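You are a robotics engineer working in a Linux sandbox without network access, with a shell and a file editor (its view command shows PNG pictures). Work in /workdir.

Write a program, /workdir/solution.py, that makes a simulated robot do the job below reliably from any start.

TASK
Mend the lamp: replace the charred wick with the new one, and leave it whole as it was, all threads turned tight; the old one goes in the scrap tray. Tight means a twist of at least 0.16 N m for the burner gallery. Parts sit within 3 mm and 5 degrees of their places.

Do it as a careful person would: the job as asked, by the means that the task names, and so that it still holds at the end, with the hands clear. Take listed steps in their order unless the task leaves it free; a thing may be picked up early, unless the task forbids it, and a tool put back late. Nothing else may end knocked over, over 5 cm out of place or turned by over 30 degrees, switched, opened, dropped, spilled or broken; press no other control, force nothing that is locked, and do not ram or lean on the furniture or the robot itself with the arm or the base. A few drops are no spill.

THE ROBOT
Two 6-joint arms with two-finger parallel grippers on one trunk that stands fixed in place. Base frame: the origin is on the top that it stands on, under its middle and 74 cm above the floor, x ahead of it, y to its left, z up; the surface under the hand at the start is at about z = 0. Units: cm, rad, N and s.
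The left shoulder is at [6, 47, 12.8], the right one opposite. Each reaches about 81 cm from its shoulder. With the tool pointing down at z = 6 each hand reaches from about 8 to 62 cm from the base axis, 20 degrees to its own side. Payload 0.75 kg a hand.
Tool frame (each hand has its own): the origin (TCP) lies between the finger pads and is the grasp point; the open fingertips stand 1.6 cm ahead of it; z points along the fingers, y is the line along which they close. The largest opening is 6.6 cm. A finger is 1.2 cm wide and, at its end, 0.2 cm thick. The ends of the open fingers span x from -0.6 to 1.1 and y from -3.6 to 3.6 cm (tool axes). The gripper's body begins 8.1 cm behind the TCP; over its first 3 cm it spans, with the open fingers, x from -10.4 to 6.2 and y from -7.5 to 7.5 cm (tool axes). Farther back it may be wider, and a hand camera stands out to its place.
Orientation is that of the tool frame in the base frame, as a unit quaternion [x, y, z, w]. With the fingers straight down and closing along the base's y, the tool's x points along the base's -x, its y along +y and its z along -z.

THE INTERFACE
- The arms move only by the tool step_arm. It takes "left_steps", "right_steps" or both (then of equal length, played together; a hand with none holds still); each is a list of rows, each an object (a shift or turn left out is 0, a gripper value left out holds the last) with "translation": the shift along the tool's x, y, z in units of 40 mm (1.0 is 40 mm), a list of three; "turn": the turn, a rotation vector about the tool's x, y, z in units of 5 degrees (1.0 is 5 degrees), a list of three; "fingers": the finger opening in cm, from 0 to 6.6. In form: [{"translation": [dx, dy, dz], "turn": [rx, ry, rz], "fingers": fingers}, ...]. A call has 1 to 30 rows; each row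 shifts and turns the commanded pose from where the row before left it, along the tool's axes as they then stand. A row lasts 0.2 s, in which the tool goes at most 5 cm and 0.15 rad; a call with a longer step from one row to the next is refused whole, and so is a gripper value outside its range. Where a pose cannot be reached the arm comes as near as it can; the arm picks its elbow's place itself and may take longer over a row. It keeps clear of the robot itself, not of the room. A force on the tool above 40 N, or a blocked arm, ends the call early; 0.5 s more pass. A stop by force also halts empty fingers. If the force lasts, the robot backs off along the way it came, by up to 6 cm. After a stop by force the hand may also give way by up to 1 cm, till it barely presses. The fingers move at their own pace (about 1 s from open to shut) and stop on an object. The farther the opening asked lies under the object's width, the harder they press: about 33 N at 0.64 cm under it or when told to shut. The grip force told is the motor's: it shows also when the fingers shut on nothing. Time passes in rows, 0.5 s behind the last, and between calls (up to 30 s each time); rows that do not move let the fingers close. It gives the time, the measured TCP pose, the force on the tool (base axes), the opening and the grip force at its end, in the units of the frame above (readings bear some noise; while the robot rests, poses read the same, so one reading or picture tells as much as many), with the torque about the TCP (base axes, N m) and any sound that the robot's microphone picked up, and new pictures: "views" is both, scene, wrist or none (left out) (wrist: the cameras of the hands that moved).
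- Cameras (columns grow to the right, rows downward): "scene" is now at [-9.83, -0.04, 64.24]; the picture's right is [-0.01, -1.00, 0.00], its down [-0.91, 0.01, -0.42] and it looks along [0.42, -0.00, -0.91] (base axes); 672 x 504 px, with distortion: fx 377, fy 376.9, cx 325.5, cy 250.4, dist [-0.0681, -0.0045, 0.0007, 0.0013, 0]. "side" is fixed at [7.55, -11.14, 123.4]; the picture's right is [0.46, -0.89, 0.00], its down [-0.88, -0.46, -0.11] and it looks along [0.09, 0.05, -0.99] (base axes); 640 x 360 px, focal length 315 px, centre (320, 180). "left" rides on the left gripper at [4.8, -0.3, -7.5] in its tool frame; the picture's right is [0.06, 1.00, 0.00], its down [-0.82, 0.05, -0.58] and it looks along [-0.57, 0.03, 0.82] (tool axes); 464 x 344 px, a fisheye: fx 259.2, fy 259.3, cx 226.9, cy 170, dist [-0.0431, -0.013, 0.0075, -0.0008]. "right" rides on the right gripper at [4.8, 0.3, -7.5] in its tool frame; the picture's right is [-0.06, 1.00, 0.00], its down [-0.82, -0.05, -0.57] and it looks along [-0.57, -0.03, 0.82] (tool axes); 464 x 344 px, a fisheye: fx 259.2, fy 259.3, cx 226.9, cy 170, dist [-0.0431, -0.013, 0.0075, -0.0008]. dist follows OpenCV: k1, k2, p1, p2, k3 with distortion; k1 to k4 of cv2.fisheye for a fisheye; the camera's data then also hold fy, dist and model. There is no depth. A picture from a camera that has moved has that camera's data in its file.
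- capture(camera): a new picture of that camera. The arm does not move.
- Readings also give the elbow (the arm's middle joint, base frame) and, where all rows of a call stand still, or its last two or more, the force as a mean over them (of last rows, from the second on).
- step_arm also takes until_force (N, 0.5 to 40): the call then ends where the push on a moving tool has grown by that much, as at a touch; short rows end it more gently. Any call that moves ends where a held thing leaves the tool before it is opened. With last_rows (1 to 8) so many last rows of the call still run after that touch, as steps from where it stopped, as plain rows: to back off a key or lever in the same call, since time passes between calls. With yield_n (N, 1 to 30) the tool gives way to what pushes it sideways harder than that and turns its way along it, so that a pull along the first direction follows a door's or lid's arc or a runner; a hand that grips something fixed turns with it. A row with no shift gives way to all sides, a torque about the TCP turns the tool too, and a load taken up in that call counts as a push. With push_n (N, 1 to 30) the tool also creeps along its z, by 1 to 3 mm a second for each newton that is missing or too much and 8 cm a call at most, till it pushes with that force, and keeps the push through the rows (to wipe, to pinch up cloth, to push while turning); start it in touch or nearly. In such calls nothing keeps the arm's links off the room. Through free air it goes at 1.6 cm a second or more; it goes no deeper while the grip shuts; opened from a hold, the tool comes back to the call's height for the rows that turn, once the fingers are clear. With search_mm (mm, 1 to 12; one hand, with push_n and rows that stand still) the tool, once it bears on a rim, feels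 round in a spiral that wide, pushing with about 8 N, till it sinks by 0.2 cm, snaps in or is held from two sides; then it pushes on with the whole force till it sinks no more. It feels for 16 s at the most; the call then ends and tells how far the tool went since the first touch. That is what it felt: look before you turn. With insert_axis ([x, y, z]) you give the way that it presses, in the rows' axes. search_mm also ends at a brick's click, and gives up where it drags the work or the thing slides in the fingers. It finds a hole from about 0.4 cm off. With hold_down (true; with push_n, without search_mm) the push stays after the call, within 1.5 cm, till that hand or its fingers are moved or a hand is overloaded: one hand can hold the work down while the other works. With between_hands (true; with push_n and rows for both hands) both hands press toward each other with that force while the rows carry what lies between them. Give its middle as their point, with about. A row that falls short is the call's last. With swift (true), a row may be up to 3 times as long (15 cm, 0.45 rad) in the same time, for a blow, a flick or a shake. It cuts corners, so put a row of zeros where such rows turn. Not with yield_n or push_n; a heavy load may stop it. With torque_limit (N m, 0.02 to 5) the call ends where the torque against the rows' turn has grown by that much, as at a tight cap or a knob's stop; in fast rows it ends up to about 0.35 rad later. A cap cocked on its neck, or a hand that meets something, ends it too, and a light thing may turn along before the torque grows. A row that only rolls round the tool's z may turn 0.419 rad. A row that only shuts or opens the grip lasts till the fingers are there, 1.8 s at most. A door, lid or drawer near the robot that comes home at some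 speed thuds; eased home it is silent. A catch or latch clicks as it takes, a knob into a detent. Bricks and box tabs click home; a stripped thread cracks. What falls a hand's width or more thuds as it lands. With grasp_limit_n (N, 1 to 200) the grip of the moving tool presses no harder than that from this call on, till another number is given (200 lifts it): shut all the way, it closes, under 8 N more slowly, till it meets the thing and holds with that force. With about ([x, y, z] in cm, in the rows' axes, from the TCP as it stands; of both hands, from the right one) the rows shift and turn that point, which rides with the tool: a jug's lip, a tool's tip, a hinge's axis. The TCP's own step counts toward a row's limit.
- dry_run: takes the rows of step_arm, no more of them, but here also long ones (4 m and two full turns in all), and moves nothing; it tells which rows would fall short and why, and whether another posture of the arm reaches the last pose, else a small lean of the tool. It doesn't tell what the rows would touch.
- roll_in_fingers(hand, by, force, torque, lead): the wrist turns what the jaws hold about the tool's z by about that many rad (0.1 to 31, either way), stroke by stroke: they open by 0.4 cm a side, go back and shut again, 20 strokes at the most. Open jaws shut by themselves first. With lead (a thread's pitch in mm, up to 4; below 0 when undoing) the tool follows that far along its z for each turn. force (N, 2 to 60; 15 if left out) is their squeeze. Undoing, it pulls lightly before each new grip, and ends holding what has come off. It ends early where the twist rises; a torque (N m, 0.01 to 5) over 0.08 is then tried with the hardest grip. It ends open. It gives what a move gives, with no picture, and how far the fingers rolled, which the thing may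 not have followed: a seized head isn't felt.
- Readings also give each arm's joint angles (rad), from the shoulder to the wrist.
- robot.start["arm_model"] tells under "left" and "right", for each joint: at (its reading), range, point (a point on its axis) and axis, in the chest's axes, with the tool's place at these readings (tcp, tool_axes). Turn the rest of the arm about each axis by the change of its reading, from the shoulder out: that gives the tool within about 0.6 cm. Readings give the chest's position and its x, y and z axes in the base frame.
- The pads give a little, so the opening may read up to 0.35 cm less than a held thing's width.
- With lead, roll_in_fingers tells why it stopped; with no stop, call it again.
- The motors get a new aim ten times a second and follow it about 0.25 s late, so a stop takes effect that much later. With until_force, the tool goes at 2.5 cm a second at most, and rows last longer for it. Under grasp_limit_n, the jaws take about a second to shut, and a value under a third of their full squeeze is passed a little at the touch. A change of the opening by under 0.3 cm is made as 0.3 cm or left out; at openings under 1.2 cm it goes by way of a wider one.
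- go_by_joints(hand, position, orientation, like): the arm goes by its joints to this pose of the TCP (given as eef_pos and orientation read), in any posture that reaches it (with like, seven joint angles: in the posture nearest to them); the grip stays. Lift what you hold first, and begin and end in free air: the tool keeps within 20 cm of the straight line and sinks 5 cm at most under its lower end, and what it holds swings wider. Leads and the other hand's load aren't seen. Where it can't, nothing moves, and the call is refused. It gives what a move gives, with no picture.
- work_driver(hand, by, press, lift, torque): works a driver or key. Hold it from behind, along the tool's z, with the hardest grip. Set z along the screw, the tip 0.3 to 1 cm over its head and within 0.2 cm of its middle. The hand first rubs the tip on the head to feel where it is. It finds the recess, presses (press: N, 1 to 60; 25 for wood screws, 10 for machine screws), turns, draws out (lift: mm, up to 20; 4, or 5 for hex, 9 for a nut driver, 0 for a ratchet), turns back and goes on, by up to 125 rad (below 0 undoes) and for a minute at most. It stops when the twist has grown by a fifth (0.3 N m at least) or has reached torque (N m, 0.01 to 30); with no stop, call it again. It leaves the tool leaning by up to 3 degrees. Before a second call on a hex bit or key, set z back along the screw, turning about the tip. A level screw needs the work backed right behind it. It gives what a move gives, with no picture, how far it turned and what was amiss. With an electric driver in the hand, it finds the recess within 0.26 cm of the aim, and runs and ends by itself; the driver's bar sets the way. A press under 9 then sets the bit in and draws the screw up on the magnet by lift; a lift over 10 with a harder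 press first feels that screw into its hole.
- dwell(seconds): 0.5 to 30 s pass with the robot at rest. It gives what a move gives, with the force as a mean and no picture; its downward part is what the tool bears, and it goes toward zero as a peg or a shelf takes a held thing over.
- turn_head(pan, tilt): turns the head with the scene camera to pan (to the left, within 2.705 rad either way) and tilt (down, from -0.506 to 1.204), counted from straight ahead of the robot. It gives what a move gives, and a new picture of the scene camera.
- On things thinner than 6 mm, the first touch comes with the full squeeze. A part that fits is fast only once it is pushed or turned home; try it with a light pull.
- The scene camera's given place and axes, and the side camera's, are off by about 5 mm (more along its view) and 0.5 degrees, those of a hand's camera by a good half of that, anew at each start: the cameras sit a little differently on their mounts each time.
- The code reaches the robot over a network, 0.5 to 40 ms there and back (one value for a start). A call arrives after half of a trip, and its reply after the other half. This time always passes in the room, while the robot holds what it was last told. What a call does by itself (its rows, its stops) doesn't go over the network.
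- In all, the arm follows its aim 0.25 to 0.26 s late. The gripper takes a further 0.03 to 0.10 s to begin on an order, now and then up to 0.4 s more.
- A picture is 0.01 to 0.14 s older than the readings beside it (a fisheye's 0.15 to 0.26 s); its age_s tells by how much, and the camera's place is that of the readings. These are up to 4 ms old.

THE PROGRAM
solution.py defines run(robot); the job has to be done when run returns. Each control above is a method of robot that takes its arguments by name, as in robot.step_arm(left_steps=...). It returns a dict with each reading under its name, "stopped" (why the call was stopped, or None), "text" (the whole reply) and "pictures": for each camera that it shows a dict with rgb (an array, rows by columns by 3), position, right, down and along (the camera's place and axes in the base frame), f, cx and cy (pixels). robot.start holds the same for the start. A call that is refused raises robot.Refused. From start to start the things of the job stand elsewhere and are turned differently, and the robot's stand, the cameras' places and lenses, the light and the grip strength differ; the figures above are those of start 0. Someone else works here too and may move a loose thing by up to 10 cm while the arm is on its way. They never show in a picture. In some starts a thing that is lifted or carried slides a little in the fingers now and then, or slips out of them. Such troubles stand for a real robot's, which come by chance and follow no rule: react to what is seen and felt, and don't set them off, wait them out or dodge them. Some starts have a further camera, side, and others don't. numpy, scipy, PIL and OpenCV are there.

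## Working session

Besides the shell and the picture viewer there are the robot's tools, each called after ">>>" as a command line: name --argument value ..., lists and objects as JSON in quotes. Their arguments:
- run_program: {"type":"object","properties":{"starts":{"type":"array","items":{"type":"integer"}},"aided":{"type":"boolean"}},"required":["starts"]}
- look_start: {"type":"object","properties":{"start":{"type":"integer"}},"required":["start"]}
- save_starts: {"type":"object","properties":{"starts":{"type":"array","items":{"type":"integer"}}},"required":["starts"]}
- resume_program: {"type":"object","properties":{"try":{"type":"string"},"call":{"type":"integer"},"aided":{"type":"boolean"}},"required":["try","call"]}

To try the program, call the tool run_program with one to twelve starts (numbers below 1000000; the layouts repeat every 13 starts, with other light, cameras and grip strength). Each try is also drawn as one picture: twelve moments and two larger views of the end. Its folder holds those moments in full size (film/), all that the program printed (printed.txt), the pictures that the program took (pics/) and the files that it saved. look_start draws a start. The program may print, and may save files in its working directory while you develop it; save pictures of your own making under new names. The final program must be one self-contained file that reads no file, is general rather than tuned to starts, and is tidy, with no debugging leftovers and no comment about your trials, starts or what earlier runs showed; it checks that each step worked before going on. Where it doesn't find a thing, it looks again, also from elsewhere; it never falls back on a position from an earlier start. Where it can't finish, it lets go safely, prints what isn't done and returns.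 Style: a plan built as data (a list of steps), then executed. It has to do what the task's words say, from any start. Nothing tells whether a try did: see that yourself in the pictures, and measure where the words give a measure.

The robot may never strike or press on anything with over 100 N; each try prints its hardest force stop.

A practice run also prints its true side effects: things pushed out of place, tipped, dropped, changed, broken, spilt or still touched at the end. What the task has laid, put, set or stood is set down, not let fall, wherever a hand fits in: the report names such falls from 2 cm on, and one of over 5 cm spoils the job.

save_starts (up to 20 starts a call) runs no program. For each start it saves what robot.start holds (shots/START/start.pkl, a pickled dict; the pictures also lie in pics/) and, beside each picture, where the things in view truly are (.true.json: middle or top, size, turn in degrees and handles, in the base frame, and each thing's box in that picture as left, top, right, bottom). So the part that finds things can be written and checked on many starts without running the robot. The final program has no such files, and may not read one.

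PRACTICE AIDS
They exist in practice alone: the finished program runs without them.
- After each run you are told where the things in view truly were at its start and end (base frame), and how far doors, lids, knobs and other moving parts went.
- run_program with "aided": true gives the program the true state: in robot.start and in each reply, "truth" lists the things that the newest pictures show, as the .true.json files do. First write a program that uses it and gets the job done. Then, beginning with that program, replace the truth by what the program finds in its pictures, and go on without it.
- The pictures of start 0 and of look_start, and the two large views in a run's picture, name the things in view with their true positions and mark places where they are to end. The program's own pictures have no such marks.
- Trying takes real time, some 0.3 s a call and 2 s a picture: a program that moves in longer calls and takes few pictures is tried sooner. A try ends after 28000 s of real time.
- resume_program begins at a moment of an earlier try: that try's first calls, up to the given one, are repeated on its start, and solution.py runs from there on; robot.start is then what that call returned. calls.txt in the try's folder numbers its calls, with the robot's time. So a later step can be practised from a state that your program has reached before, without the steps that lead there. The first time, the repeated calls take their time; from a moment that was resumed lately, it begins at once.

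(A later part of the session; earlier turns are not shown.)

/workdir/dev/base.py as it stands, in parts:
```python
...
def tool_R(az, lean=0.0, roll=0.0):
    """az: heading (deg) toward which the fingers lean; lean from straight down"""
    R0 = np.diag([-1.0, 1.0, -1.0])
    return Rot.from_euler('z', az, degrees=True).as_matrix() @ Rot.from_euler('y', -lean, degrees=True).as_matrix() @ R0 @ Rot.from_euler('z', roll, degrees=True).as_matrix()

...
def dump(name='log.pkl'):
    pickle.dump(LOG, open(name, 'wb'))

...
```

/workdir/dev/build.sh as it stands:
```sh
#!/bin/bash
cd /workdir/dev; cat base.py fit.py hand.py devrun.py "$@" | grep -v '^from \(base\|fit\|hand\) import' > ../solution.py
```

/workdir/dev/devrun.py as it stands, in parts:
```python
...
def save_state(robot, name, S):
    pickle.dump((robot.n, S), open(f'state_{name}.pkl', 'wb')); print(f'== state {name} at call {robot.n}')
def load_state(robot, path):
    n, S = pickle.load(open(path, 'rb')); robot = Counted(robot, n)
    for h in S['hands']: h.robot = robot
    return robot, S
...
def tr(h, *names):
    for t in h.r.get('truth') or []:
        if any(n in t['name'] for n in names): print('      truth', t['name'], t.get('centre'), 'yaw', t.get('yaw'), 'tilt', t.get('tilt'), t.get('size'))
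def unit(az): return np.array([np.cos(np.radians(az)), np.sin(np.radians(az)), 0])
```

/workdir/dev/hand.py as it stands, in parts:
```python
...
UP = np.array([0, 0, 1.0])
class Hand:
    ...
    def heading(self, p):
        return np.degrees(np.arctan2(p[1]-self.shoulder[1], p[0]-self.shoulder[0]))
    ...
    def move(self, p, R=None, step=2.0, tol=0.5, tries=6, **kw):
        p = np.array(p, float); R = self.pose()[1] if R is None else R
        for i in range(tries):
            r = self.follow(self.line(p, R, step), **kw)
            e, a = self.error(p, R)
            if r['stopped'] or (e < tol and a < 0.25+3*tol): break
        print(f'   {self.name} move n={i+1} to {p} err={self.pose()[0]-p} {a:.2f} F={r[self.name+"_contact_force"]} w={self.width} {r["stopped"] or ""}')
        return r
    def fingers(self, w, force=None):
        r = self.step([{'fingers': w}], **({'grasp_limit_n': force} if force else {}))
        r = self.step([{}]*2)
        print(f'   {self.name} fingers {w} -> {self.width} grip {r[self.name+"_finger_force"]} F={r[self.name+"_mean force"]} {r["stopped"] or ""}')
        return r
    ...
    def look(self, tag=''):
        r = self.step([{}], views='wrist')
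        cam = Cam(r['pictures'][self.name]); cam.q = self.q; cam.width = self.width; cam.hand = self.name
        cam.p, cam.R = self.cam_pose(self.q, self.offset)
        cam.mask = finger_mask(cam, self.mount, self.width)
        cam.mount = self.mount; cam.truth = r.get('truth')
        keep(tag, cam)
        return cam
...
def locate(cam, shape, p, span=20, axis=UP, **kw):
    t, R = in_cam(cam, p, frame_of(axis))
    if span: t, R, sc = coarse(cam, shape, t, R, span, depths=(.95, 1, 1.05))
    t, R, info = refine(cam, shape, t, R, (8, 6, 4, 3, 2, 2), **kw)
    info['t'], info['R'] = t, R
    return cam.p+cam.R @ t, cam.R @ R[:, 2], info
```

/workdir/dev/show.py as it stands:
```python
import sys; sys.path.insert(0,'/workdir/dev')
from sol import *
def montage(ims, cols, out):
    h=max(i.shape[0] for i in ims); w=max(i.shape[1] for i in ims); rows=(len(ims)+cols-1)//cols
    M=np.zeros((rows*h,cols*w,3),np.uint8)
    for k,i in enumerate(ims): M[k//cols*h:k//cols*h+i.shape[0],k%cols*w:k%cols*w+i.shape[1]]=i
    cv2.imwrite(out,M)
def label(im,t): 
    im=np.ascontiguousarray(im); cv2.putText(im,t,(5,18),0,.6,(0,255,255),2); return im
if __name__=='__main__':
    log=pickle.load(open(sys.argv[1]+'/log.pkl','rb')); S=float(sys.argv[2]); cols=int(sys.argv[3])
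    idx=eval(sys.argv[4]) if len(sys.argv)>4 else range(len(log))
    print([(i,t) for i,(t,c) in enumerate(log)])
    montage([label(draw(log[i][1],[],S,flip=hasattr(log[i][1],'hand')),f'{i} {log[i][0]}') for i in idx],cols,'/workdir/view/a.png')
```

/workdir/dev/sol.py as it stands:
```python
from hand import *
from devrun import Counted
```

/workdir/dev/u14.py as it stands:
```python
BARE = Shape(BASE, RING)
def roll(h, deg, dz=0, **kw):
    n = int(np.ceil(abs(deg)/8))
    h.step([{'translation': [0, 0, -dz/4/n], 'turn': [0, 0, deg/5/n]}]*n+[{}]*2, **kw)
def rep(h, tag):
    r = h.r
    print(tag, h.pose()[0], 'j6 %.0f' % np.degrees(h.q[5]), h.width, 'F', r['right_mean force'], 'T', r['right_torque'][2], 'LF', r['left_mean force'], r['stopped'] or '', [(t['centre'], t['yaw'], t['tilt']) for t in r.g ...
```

View /workdir/view/a.png

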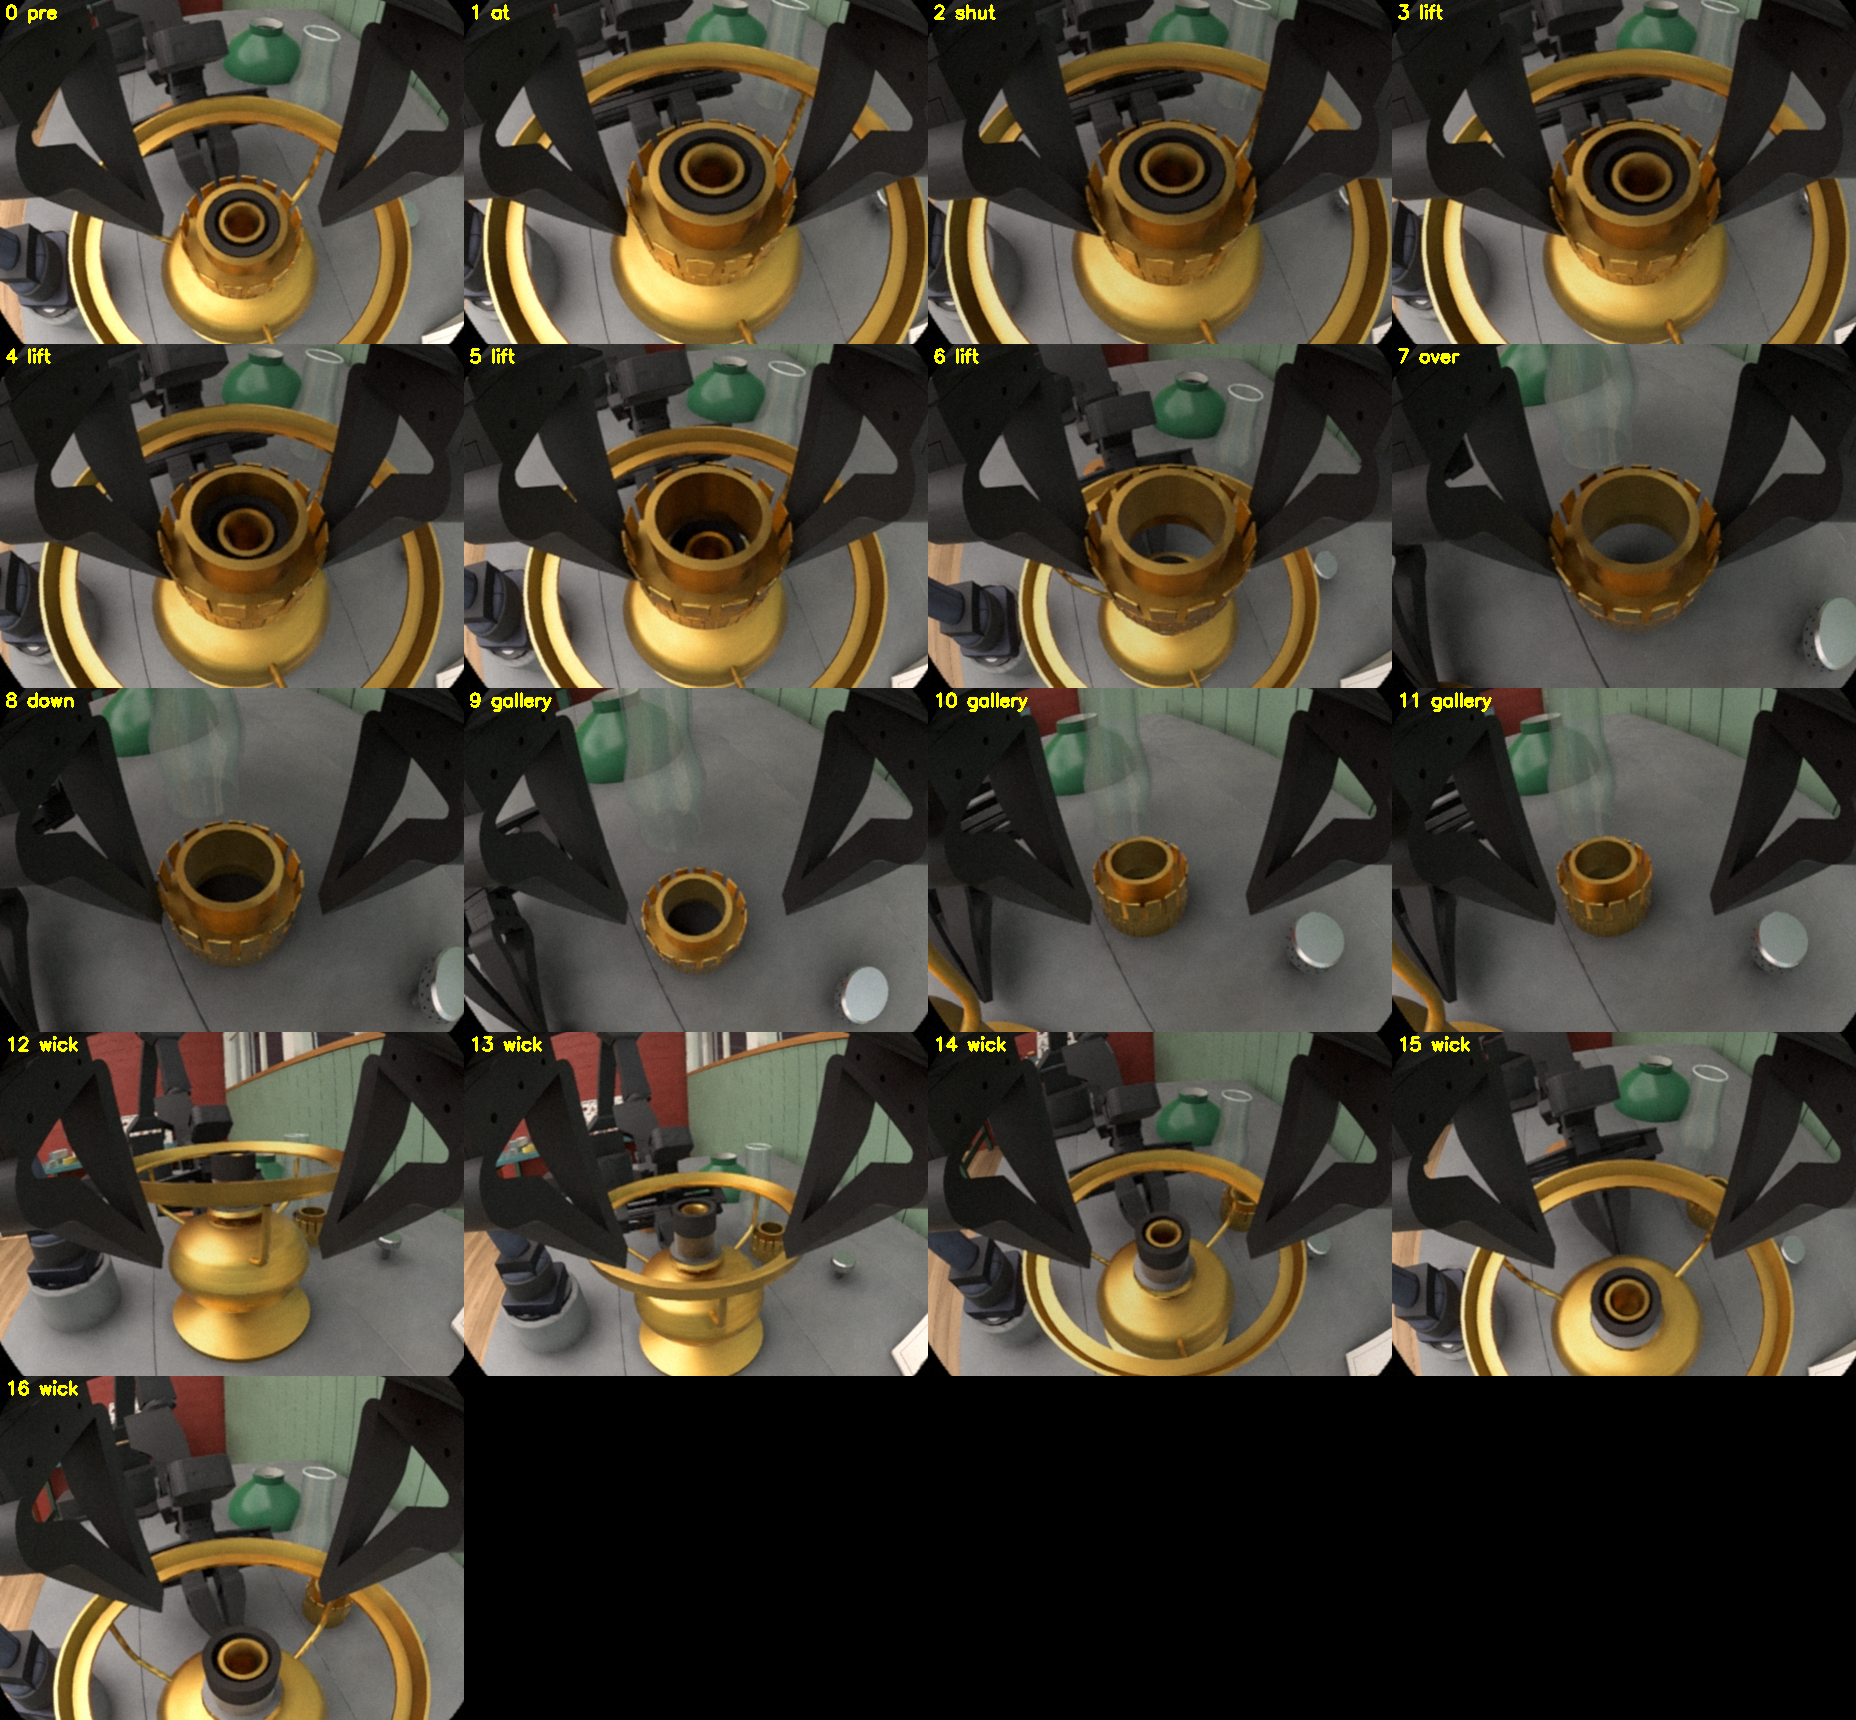

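```bash
cd /workdir; cat > /tmp/v.py <<'EOF'
import sys; sys.path.insert(0,'/workdir/dev')
from show import *
log=pickle.load(open('runs/019_start0/log.pkl','rb'))
ims=[]
for i,(x,y) in [(12,(232,165)),(13,(232,215)),(14,(235,225)),(15,(232,265)),(16,(240,280))]:
    im=log[i][1].rgb[::-1,::-1,::-1]
    ims.append(cv2.resize(im[max(0,y-65):y+65,x-60:x+60],None,fx=5,fy=5,interpolation=cv2.INTER_CUBIC))
montage(ims,3,'view/a.png')
EOF
python3 /tmp/v.py
```

```text
(no output)
```

View /workdir/view/a.png

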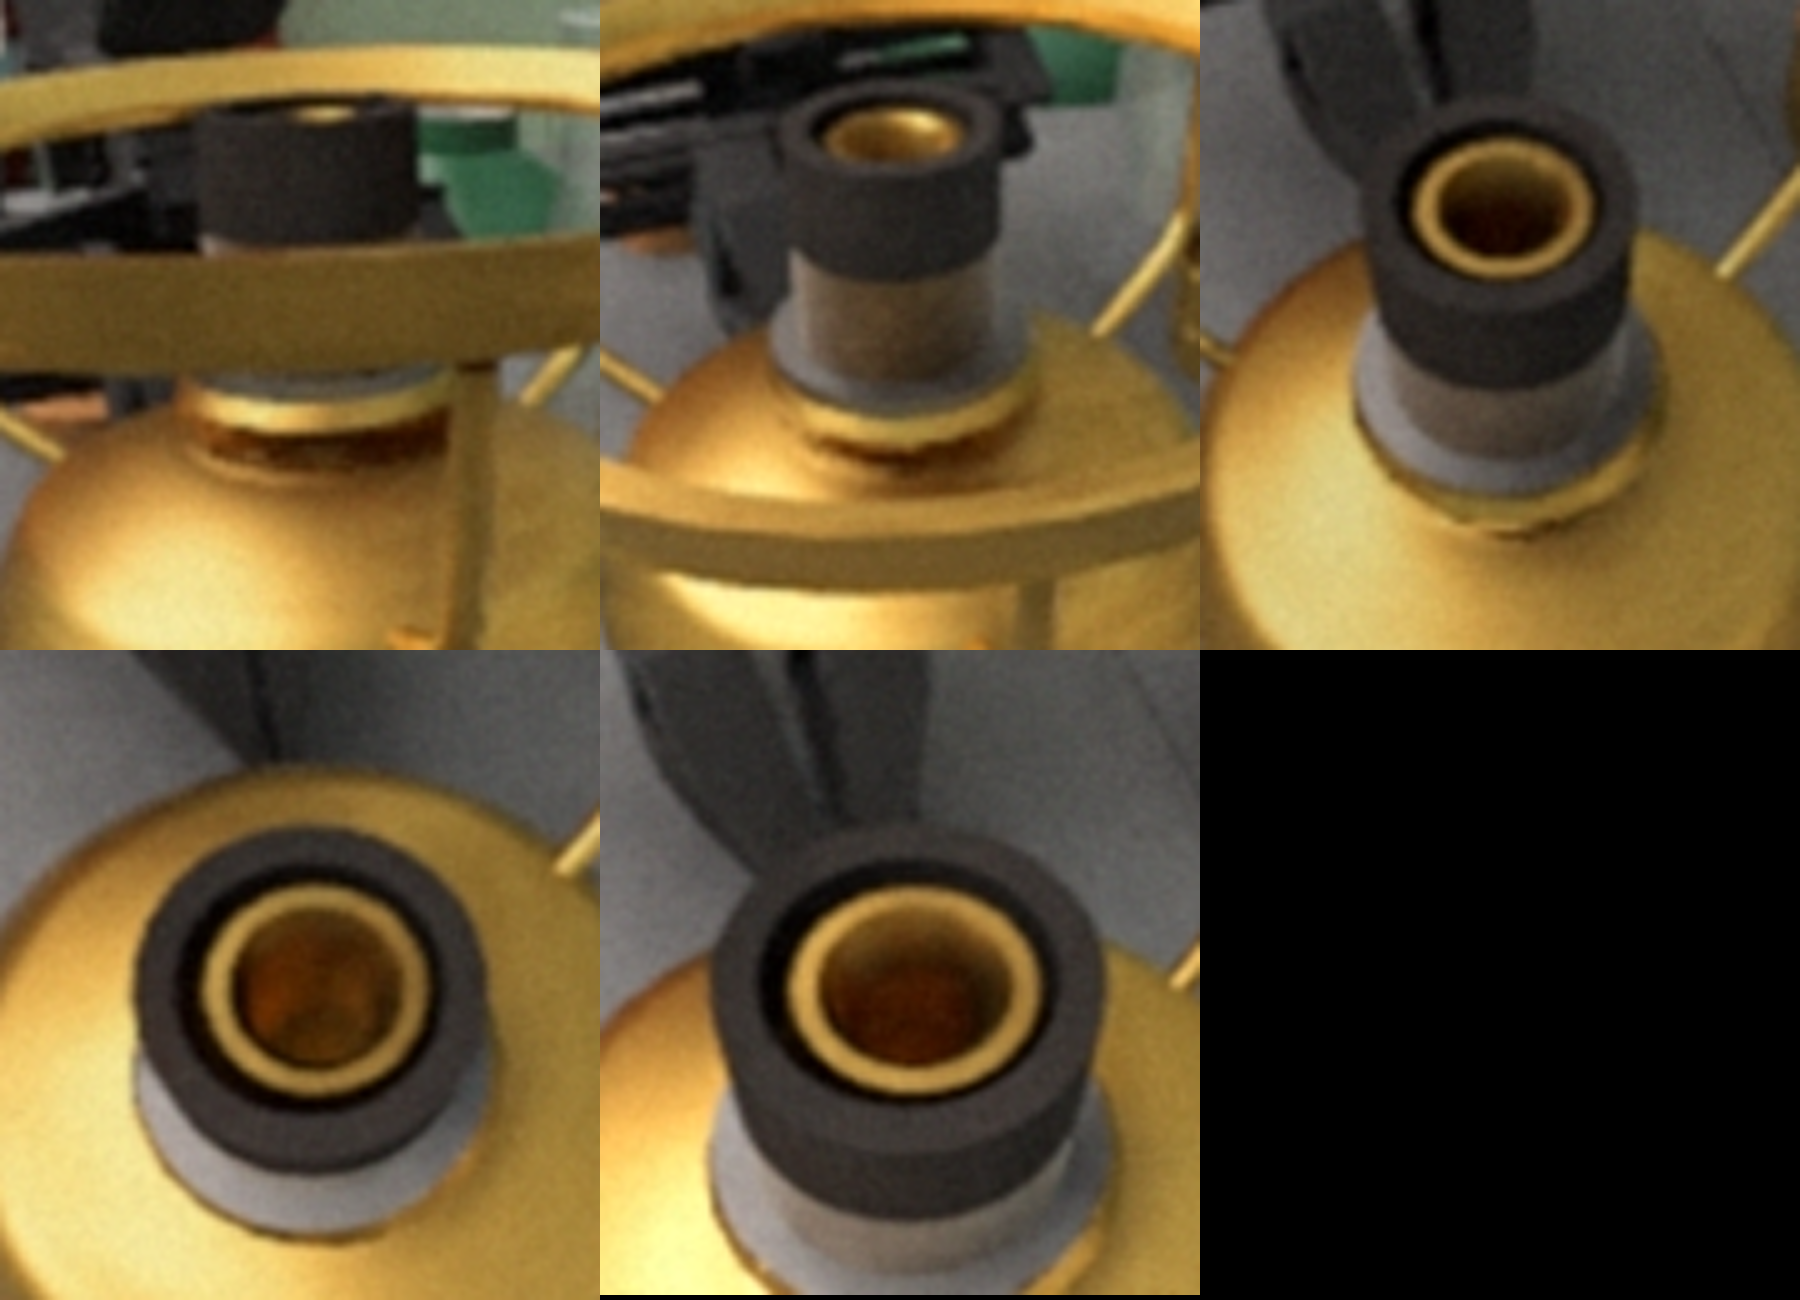

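```bash
cd /workdir; cat > dev/e17.py <<'EOF'
def run(robot):
    robot, S = load_state(robot, '/workdir/runs/019_start0/state_wick.pkl')
    L, Rt = S['hands']; p = np.array([16.5, -4.3, 0])
    try:
        h = Rt; az = h.heading(p); R = tool_R(az, 10); G = np.array([0.35, 0, 0.7])
        h.move(p+UP*17-R @ G, R, tol=.1)
        p, ax, info = locate(h.look('pre'), BARE, p, 10); print('lamp', p+13*ax, ax[:2]*57.3, info['n'], info['share'])
        p = p+13*ax-13*UP; S['p'] = p
        h.move(p+UP*13.2-R @ G, R, tol=.08, step=.6)
        h.look('at'); h.fingers(0, 10); h.look('shut')
        for z in (14, 15.5, 18):
            h.move(p+UP*z-R @ G, R, tol=.15, step=.5); h.look('lift'); tr(h, 'charred', 'base')
        tray = np.array([10.9, -23.5, 0]); R = tool_R(h.heading(tray), 0)
        h.move(tray+UP*18-R @ G, R); h.look('tray'); h.move(tray+UP*6-R @ G, R, tol=.2); h.look('tray')
        h.move(tray+UP*3.3-R @ G, R, tol=.15, step=.5); h.fingers(6.6); h.look('down'); tr(h, 'charred', 'tray')
        h.move(tray+UP*8-R @ G, R); h.look('tray'); h.move(tray+UP*20-R @ G, R)
        u = unit(az)
        for back, z, lean in [(11, 12, 35), (10, 17, 30), (5, 18, 10), (0, 17, 0), (2, 16, 20)]:
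            h.move(p-u*back+UP*z, tool_R(az, lean), tries=1); cam = h.look('pipe')
        save_state(robot, 'pipe', S)
        w = np.array([1.2, -15.1, 0]); az = h.heading(w); u = unit(az)
        h.move(w+UP*20-u*6, tool_R(az, 10), tries=1); h.look('new')
        for back, z, lean in [(6, 10, 10), (5, 5, 25), (4, 3, 35), (1, 7, 10), (0, 6, 0)]:
            h.move(w-u*back+UP*z, tool_R(az, lean), tries=1); cam = h.look('new')
        R = tool_R(az, 10)
        h.move(w+UP*6-R @ G, R, tol=.1); h.look('new'); h.move(w+UP*2.8-R @ G, R, tol=.1, step=.6); h.look('at'); h.fingers(0, 10); h.look('shut'); tr(h, 'new')
        h.move(w+UP*19-R @ G, R); h.look('held'); tr(h, 'new')
        R = tool_R(h.heading(p), 10)
        h.move(p+UP*19-R @ G, R, tol=.1); h.look('held'); tr(h, 'new', 'base')
        h.move(p+UP*17.3-R @ G, R, tol=.08); h.look('held'); tr(h, 'new', 'base')
        save_state(robot, 'over', S)
    finally:
        dump()
EOF
dev/build.sh u14.py e17.py
```

```text
(no output)
```

>>> resume_program --try "019_start0" --call 524 --aided true

```text
start 0: the program ran to its end; ended at 840 s after 92 calls; force stops 3, the hardest at 49 N; side effects: ol wick is still touched; picture: runs/020_start0/film.png
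truly, at the start (base frame, cm): lamp base middle [17.8, -1.2, 7.0], turned -109.0 degrees; new wick middle [1.2, -15.1, 1.8], turned -102.0 degrees; lamp chimney middle [17.8, -1.2, 17.9], turned -109.0 degrees; lamp shade middle [17.8, -1.2, 17.3], turned -109.0 degrees; flame spreader middle [17.8, -1.2, 13.9], turned -109.0 degrees; scrap top [10.9, -23.5, 0.4], turned -89.0 degrees; leaflet middle [38.3, -39.1, 13.3], turned -102.0 degrees; scrap tray middle [10.9, -23.5, 1.1], turned -89.0 degrees
truly, at the end (base frame, cm): lamp base middle [12.2, -7.5, 7.1], turned -57.0 degrees; new wick middle [17.3, -4.0, 17.5], turned -125.0 degrees; lamp chimney middle [31.9, 15.8, 6.8], turned -84.0 degrees; lamp shade middle [32.1, 31.9, 4.1], turned -63.0 degrees; burner gallery middle [30.4, 5.8, 2.0], turned 165.0 degrees; flame spreader middle [35.9, -2.8, 1.7], turned -113.0 degrees; charred wick middle [8.3, -10.9, 7.8], turned -51.0 degrees; scrap top [13.7, -24.0, 0.4], turned -94.0 degrees; wooden holder middle [14.5, 20.0, 0.8], turned -121.0 degrees; scrap tray middle [13.7, -24.0, 1.1], turned -94.0 degrees; leaflet middle [38.3, -39.1, 13.3], turned -102.0 degrees
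.7 / stops so far: 3, the hardest at 49 N / stopped in row 8 (right hand): the force on the tool passed its limit at 45 N (the readings are from after the stop); the commanded pose is now the measured one
   right move n=1 to [ 14.43 -15.08  12.99] err=[-2.13 -0.44  2.99] 4.23 F=[0.8, -1.3, -6.0] w=6.6 stopped in row 8 (right hand): the force on the tool passed its limit at 45 N (the readings are from after the stop); the commanded pose is now the measured one
   right move n=1 to [ 14.67 -14.11  17.99] err=[-0.26  0.09  0.49] 0.45 F=[-2.7, -7.8, -4.4] w=6.6 
   right move n=1 to [15.86 -9.25 18.99] err=[0.11 0.24 0.89] 1.47 F=[-1.2, -8.2, 3.2] w=6.6 
   right move n=1 to [17.05 -4.4  17.99] err=[ 0.17 -0.19 -0.7 ] 1.17 F=[-0.4, -10.3, -2.7] w=6.6 
   right move n=1 to [16.57 -6.34 16.99] err=[-0.01 -0.07 -0.12] 0.46 F=[1.6, 10.6, 2.2] w=6.6 
== state pipe at call 575
   right move n=1 to [  2.09 -21.03  20.  ] err=[-0.15  0.   -0.07] 0.51 F=[0.5, 6.8, 3.0] w=6.6 
   right move n=1 to [  2.09 -21.03  10.  ] err=[-0.14 -0.15 -0.15] 0.28 F=[-1.4, 1.1, 4.6] w=6.6 
   right move n=1 to [  1.95 -20.04   5.  ] err=[0.17 0.13 0.31] 0.29 F=[-3.4, 1.4, 3.9] w=6.6 
   right move n=1 to [  1.8  -19.06   3.  ] err=[0.03 0.09 0.01] 0.18 F=[-0.5, 2.2, 4.9] w=6.6 
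   right move n=1 to [  1.35 -16.09   7.  ] err=[-0.02 -0.11 -0.12] 0.31 F=[1.4, -6.6, -1.0] w=6.6 
   right move n=1 to [  1.2 -15.1   6. ] err=[-0.43 -0.06  0.28] 0.42 F=[-0.8, -11.6, 3.3] w=6.5 
   right move n=3 to [  1.17 -14.88   6.75] err=[ 0.04 -0.    0.03] 0.25 F=[-2.2, -9.2, 0.4] w=6.57 
   right move n=6 to [  1.17 -14.88   3.55] err=[ 0.3  -0.05 -0.06] 0.72 F=[0.5, 7.8, -2.3] w=6.6 
   right fingers 0 -> 2.98 grip 8.0 F=[0.2, 5.62, -0.42] 
      truth new wick [1.7, -15.0, 1.8] yaw -102.0 tilt 0 [3.9, 3.7, 3.6]
   right move n=1 to [  1.17 -14.88  19.75] err=[-0.02 -0.11 -0.07] 0.95 F=[0.9, -1.0, -6.5] w=2.98 
      truth new wick [1.5, -15.0, 18.0] yaw -101.0 tilt 1 [3.9, 3.7, 3.6]
   right move n=5 to [17.11 -4.18 20.74] err=[ 0.02 -0.02  0.01] 0.19 F=[-1.2, -2.3, -4.4] w=2.98 
      truth lamp base [12.2, -7.5, 7.1] yaw -57.0 tilt 81 [16.5, 16.5, 14.0]
      truth new wick [17.4, -3.9, 19.1] yaw -125.0 tilt 0 [3.9, 3.7, 3.6]
   right move n=6 to [17.11 -4.18 19.04] err=[-0.01 -0.13  0.13] 0.30 F=[-2.8, -9.9, -4.0] w=2.98 
      truth lamp base [12.2, -7.5, 7.1] yaw -57.0 tilt 81 [16.5, 16.5, 14.0]
      truth new wick [17.3, -4.0, 17.5] yaw -125.0 tilt 0 [3.9, 3.7, 3.6]
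== state over at call 616
```

```bash
cd /workdir; cat runs/020_start0/printed.txt | cut -c1-200; python3 dev/show.py runs/020_start0 0.8 5
```

```text
   right move n=6 to [16.55 -4.08 17.75] err=[-0.03  0.1  -0.22] 0.54 F=[2.1, 12.3, 1.8] w=6.58 
lamp [17.05 -4.4  13.99] [-2.58 -1.51] 15 0.09036144578313253
   right move n=6 to [17.1  -4.18 14.94] err=[-0.04 -0.01  0.05] 0.22 F=[1.6, 4.0, -3.0] w=6.58 
   right fingers 0 -> 0.0 grip 0.2 F=[0.98, 6.01, -1.24] 
   right move n=2 to [17.1  -4.18 15.74] err=[-0.02  0.06 -0.12] 0.23 F=[1.6, 7.5, 2.7] w=0.0 
      truth lamp base [15.3, -13.2, 7.3] yaw -74.0 tilt 80 [16.5, 16.5, 14.0]
      truth charred wick [13.0, -17.8, 8.0] yaw -36.0 tilt 80 [3.9, 3.7, 3.6]
   right move n=2 to [17.1  -4.18 17.24] err=[0.1  0.01 0.06] 0.56 F=[-0.4, -0.4, -5.6] w=0.0 
      truth lamp base [15.3, -13.2, 7.3] yaw -74.0 tilt 80 [16.5, 16.5, 14.0]
      truth charred wick [13.0, -17.8, 8.0] yaw -36.0 tilt 80 [3.9, 3.7, 3.6]
   right move n=4 to [17.1  -4.18 19.74] err=[-0.05 -0.04 -0.12] 0.36 F=[0.5, 1.8, 3.2] w=0.0 
      truth lamp base [15.3, -13.2, 7.3] yaw -74.0 tilt 80 [16.5, 16.5, 14.0]
      truth charred wick [13.0, -17.8, 8.0] yaw -36.0 tilt 80 [3.9, 3.7, 3.6]
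   right move n=1 to [ 10.97 -23.16  18.7 ] err=[ 0.17  0.05 -0.16] 0.65 F=[1.2, 6.6, 3.4] w=0.0 
   right move n=2 to [ 10.97 -23.16   6.7 ] err=[ 0.02 -0.04 -0.01] 0.20 F=[-1.8, -1.2, 1.4] w=0.0 
   [559] step_arm {} | t: 772.4 / stops so far: 2, the hardest at 49 N / stopped in row 4 (right hand): the force on the tool passed its limit at 47 N (the readings are from after the stop); the comma
   right move n=2 to [ 10.97 -23.16   4.  ] err=[0.09 0.64 0.88] 2.19 F=[-1.2, 2.8, -1.3] w=0.0 stopped in row 4 (right hand): the force on the tool passed its limit at 47 N (the readings are from aft
   right fingers 6.6 -> 6.6 grip 0.0 F=[1.57, 4.08, -0.88] 
      truth charred wick [13.0, -17.8, 8.0] yaw -36.0 tilt 80 [3.9, 3.7, 3.6]
      truth scrap tray [11.9, -23.1, 1.1] yaw -89.0 tilt 0 [13.0, 10.0, 2.2]
   right move n=1 to [ 10.97 -23.16   8.7 ] err=[-0.14 -0.21 -0.05] 0.44 F=[1.1, -1.0, -4.9] w=6.6 
   right move n=1 to [ 10.97 -23.16  20.7 ] err=[-0.02 -0.02 -0.19] 0.09 F=[-0.2, 0.3, -5.3] w=6.6 
   [566] step_arm {} | t: 781.7 / stops so far: 3, the hardest at 49 N / stopped in row 8 (right hand): the force on the tool passed its limit at 45 N (the readings are from after the stop); the comma
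   right move n=1 to [ 14.43 -15.08  12.99] err=[-2.13 -0.44  2.99] 4.23 F=[0.8, -1.3, -6.0] w=6.6 stopped in row 8 (right hand): the force on the tool passed its limit at 45 N (the readings are from 
   right move n=1 to [ 14.67 -14.11  17.99] err=[-0.26  0.09  0.49] 0.45 F=[-2.7, -7.8, -4.4] w=6.6 
   right move n=1 to [15.86 -9.25 18.99] err=[0.11 0.24 0.89] 1.47 F=[-1.2, -8.2, 3.2] w=6.6 
   right move n=1 to [17.05 -4.4  17.99] err=[ 0.17 -0.19 -0.7 ] 1.17 F=[-0.4, -10.3, -2.7] w=6.6 
   right move n=1 to [16.57 -6.34 16.99] err=[-0.01 -0.07 -0.12] 0.46 F=[1.6, 10.6, 2.2] w=6.6 
== state pipe at call 575
   right move n=1 to [  2.09 -21.03  20.  ] err=[-0.15  0.   -0.07] 0.51 F=[0.5, 6.8, 3.0] w=6.6 
   right move n=1 to [  2.09 -21.03  10.  ] err=[-0.14 -0.15 -0.15] 0.28 F=[-1.4, 1.1, 4.6] w=6.6 
   right move n=1 to [  1.95 -20.04   5.  ] err=[0.17 0.13 0.31] 0.29 F=[-3.4, 1.4, 3.9] w=6.6 
   right move n=1 to [  1.8  -19.06   3.  ] err=[0.03 0.09 0.01] 0.18 F=[-0.5, 2.2, 4.9] w=6.6 
   right move n=1 to [  1.35 -16.09   7.  ] err=[-0.02 -0.11 -0.12] 0.31 F=[1.4, -6.6, -1.0] w=6.6 
   right move n=1 to [  1.2 -15.1   6. ] err=[-0.43 -0.06  0.28] 0.42 F=[-0.8, -11.6, 3.3] w=6.5 
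   right move n=3 to [  1.17 -14.88   6.75] err=[ 0.04 -0.    0.03] 0.25 F=[-2.2, -9.2, 0.4] w=6.57 
   right move n=6 to [  1.17 -14.88   3.55] err=[ 0.3  -0.05 -0.06] 0.72 F=[0.5, 7.8, -2.3] w=6.6 
   right fingers 0 -> 2.98 grip 8.0 F=[0.2, 5.62, -0.42] 
      truth new wick [1.7, -15.0, 1.8] yaw -102.0 tilt 0 [3.9, 3.7, 3.6]
   right move n=1 to [  1.17 -14.88  19.75] err=[-0.02 -0.11 -0.07] 0.95 F=[0.9, -1.0, -6.5] w=2.98 
      truth new wick [1.5, -15.0, 18.0] yaw -101.0 tilt 1 [3.9, 3.7, 3.6]
   right move n=5 to [17.11 -4.18 20.74] err=[ 0.02 -0.02  0.01] 0.19 F=[-1.2, -2.3, -4.4] w=2.98 
      truth lamp base [12.2, -7.5, 7.1] yaw -57.0 tilt 81 [16.5, 16.5, 14.0]
      truth new wick [17.4, -3.9, 19.1] yaw -125.0 tilt 0 [3.9, 3.7, 3.6]
   right move n=6 to [17.11 -4.18 19.04] err=[-0.01 -0.13  0.13] 0.30 F=[-2.8, -9.9, -4.0] w=2.98 
      truth lamp base [12.2, -7.5, 7.1] yaw -57.0 tilt 81 [16.5, 16.5, 14.0]
      truth new wick [17.3, -4.0, 17.5] yaw -125.0 tilt 0 [3.9, 3.7, 3.6]
== state over at call 616
[(0, 'pre'), (1, 'at'), (2, 'shut'), (3, 'lift'), (4, 'lift'), (5, 'lift'), (6, 'tray'), (7, 'tray'), (8, 'down'), (9, 'tray'), (10, 'pipe'), (11, 'pipe'), (12, 'pipe'), (13, 'pipe'), (14, 'pipe'), (15, 'new'), (16, 'new'), (17, 'new'), (18, 'new'), (19, 'new'), (20, 'new'), (21, 'new'), (22, 'at'), (23, 'shut'), (24, 'held'), (25, 'held'), (26, 'held')]
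```

View /workdir/view/a.png

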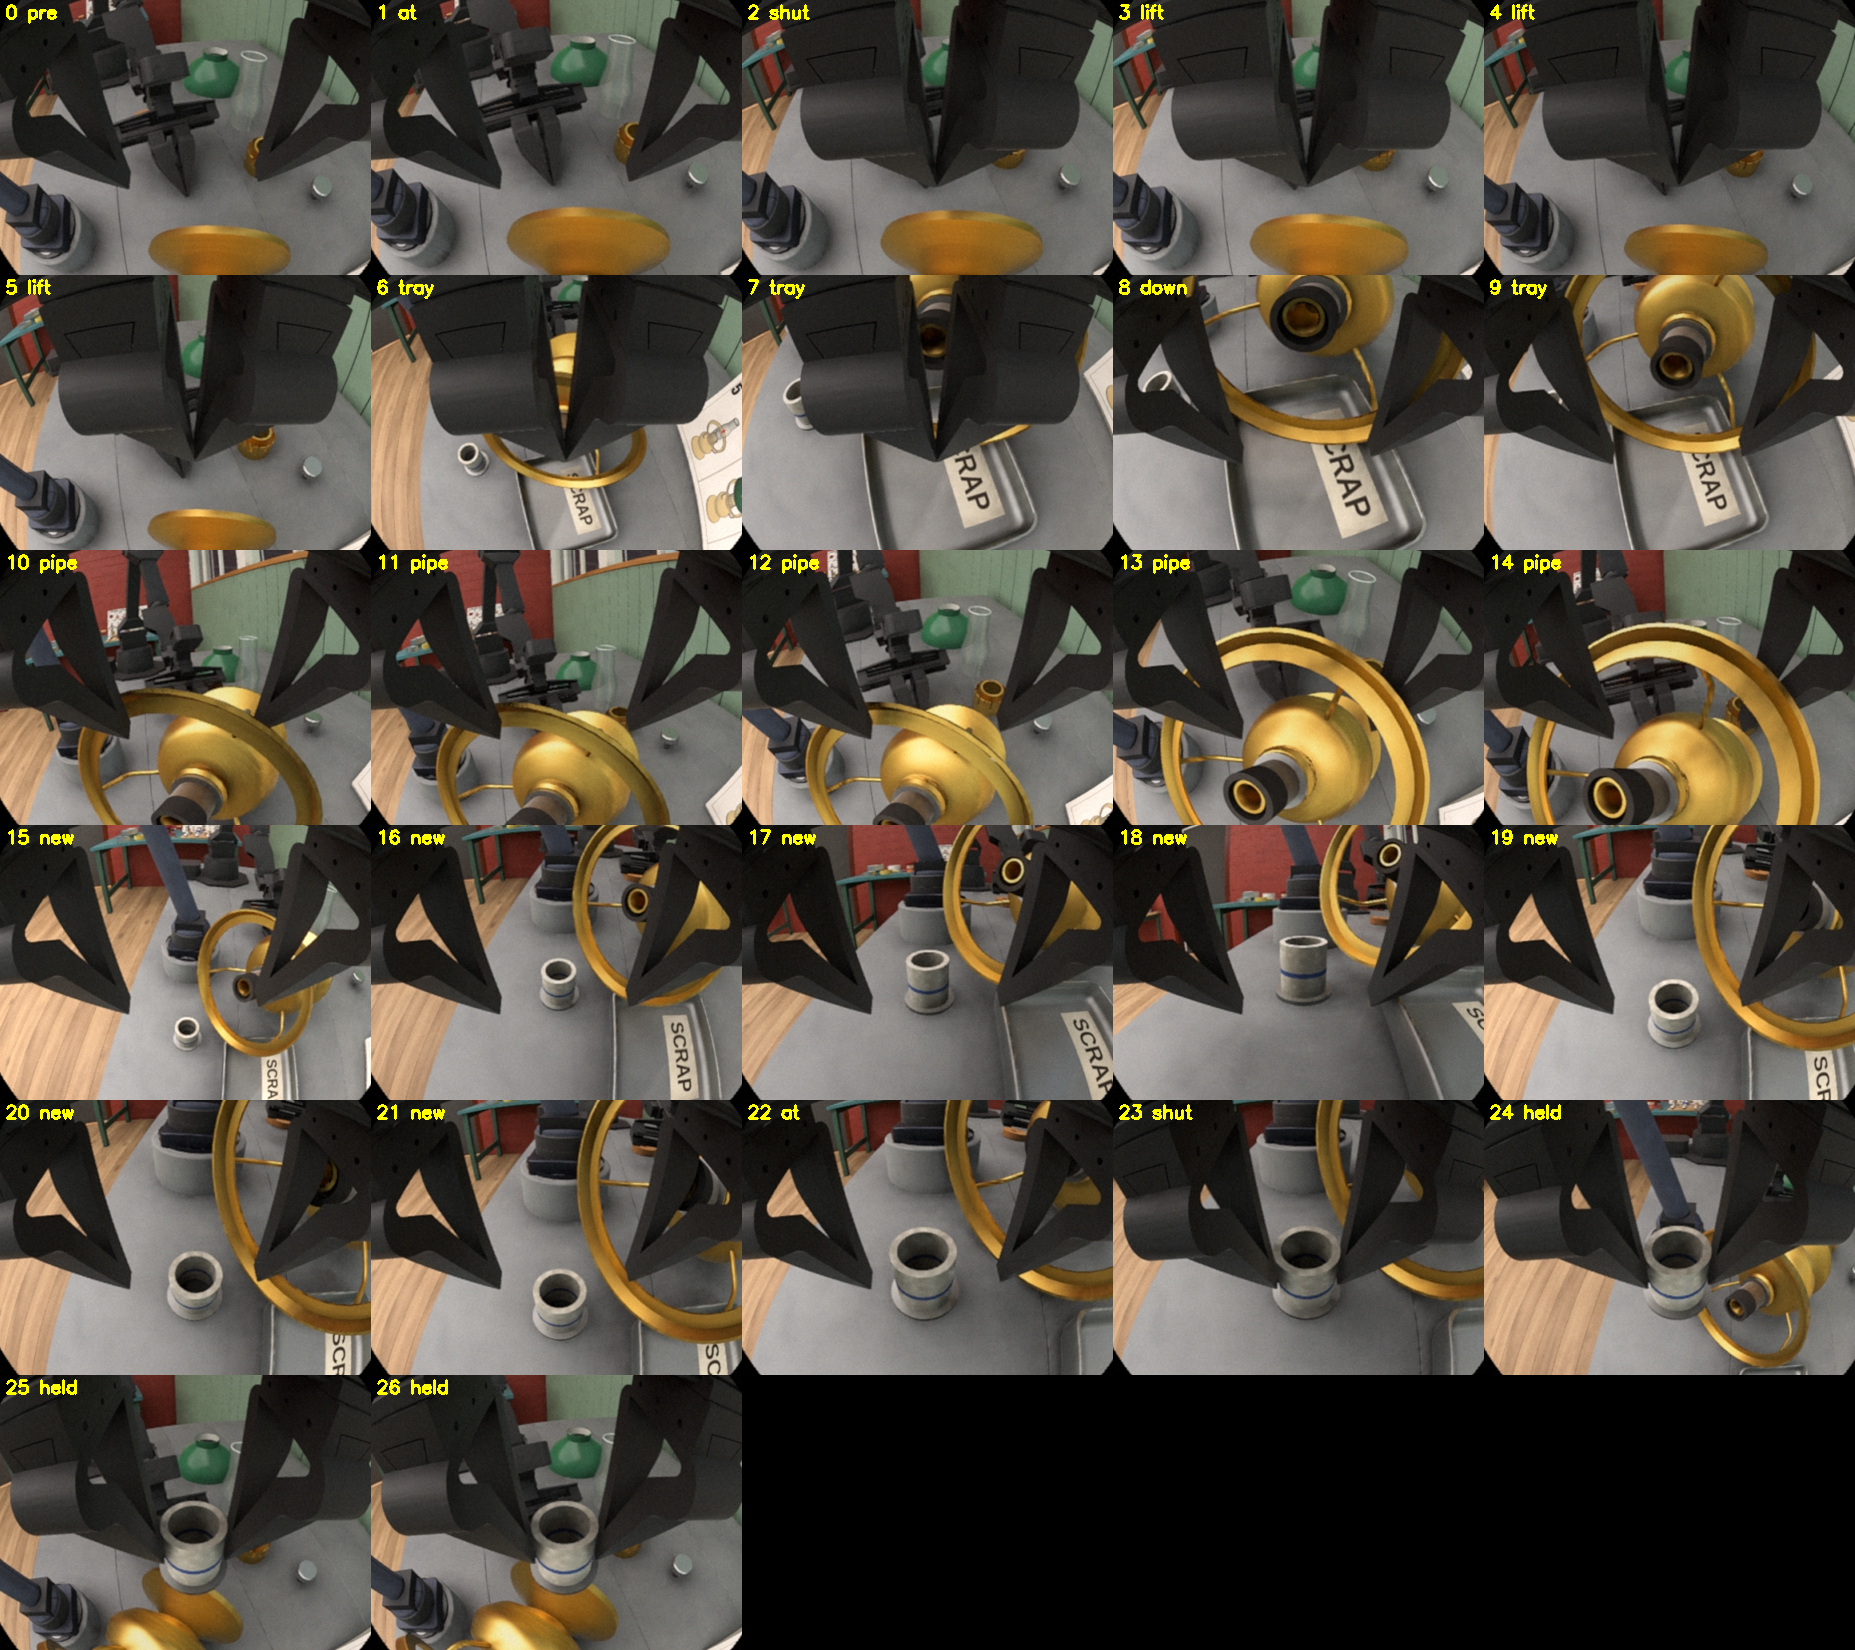

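View /workdir/runs/020_start0/film.png

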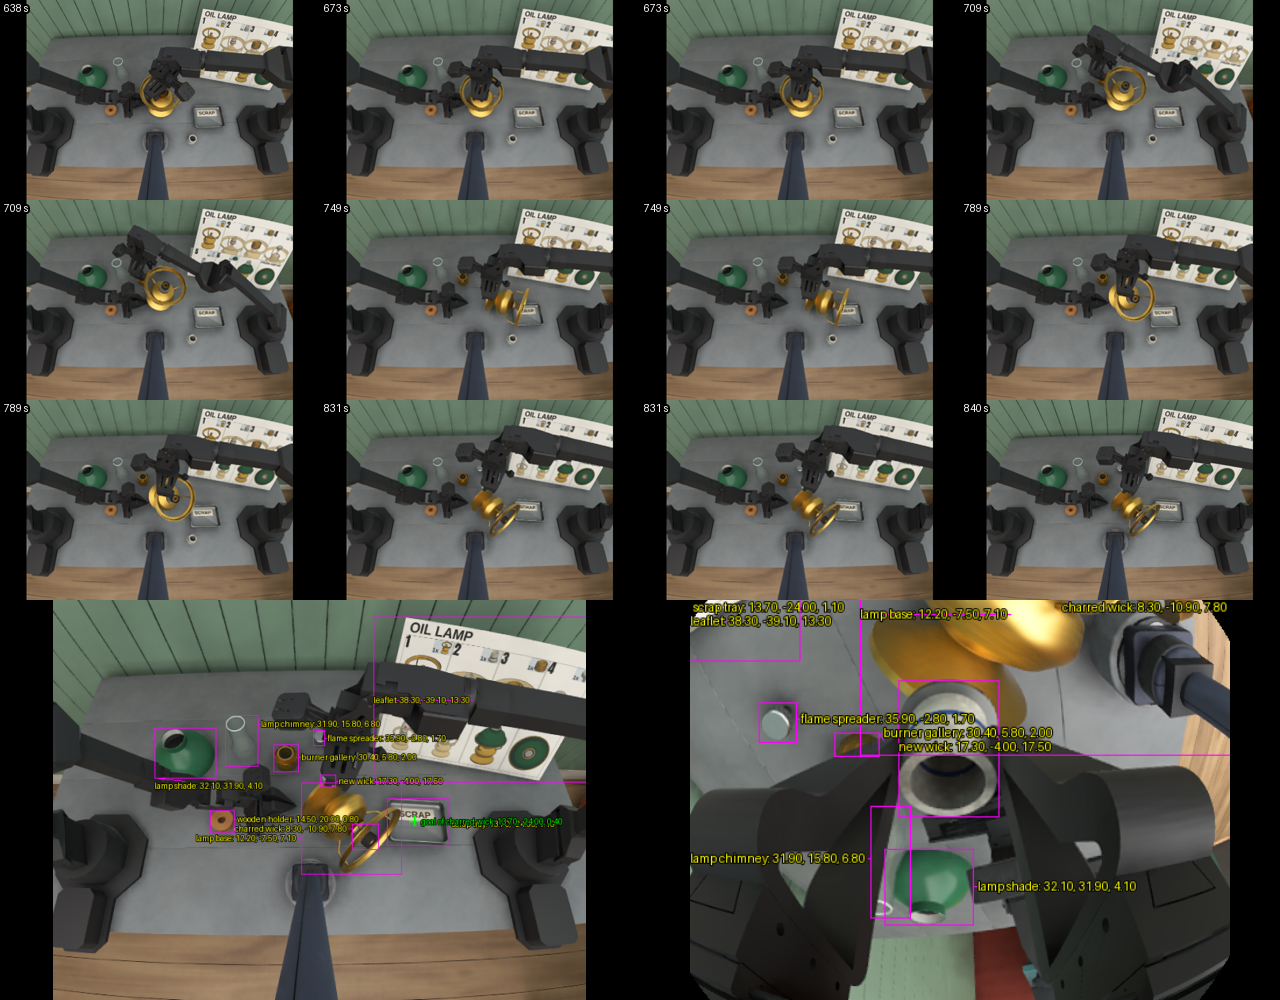

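```bash
cd /workdir; ls runs/020_start0 runs/020_start0/film; sed -n 480,540p runs/020_start0/calls.txt | cut -c1-200; echo; tail -5 runs/019_start0/calls.txt | cut -c1-200
```

```text
runs/020_start0:
calls.txt
film
film.png
log.pkl
pics
printed.txt
solution.py
state_over.pkl
state_pipe.pkl

runs/020_start0/film:
00_638s.png
01_673s.png
02_673s.png
03_709s.png
04_709s.png
05_749s.png
06_749s.png
07_789s.png
08_789s.png
09_831s.png
10_831s.png
11_840s.png
480 675.7 s step_arm
481 677.7 s step_arm
482 678.6 s step_arm
483 679.6 s step_arm
484 680.3 s step_arm
485 682.7 s step_arm
486 683.7 s step_arm
487 684.9 s step_arm
488 686.1 s step_arm
489 687.2 s step_arm
490 688.2 s step_arm
491 690.4 s step_arm
492 691.3 s step_arm
493 692.0 s step_arm
494 693.6 s step_arm
495 694.9 s step_arm
496 696.3 s step_arm
497 697.6 s step_arm
498 699.0 s step_arm
499 699.9 s step_arm
500 700.8 s step_arm
501 701.6 s step_arm
502 703.0 s step_arm
503 703.9 s step_arm
504 704.6 s step_arm
505 706.0 s step_arm
506 706.7 s step_arm
507 707.5 s step_arm
508 709.5 s step_arm
509 710.8 s step_arm
510 711.9 s step_arm
511 713.1 s step_arm
512 714.3 s step_arm
513 715.7 s step_arm
514 719.1 s step_arm
515 720.7 s step_arm
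516 721.4 s step_arm
517 722.8 s step_arm
518 723.5 s step_arm
519 725.1 s step_arm
520 725.9 s step_arm
521 727.2 s step_arm
522 728.0 s step_arm
523 729.5 s step_arm
524 730.3 s step_arm
525 731.4 s step_arm
526 732.6 s step_arm
527 733.5 s step_arm
528 734.5 s step_arm
529 735.4 s step_arm
530 736.3 s step_arm
531 737.1 s step_arm
532 738.9 s step_arm
533 739.8 s step_arm
534 740.8 s step_arm
535 741.7 s step_arm
536 742.6 s step_arm
537 743.6 s step_arm
538 744.3 s step_arm
539 748.9 s step_arm
540 749.8 s step_arm

520 725.8 s step_arm
521 727.1 s step_arm
522 727.9 s step_arm
523 729.4 s step_arm
524 730.2 s step_arm
```

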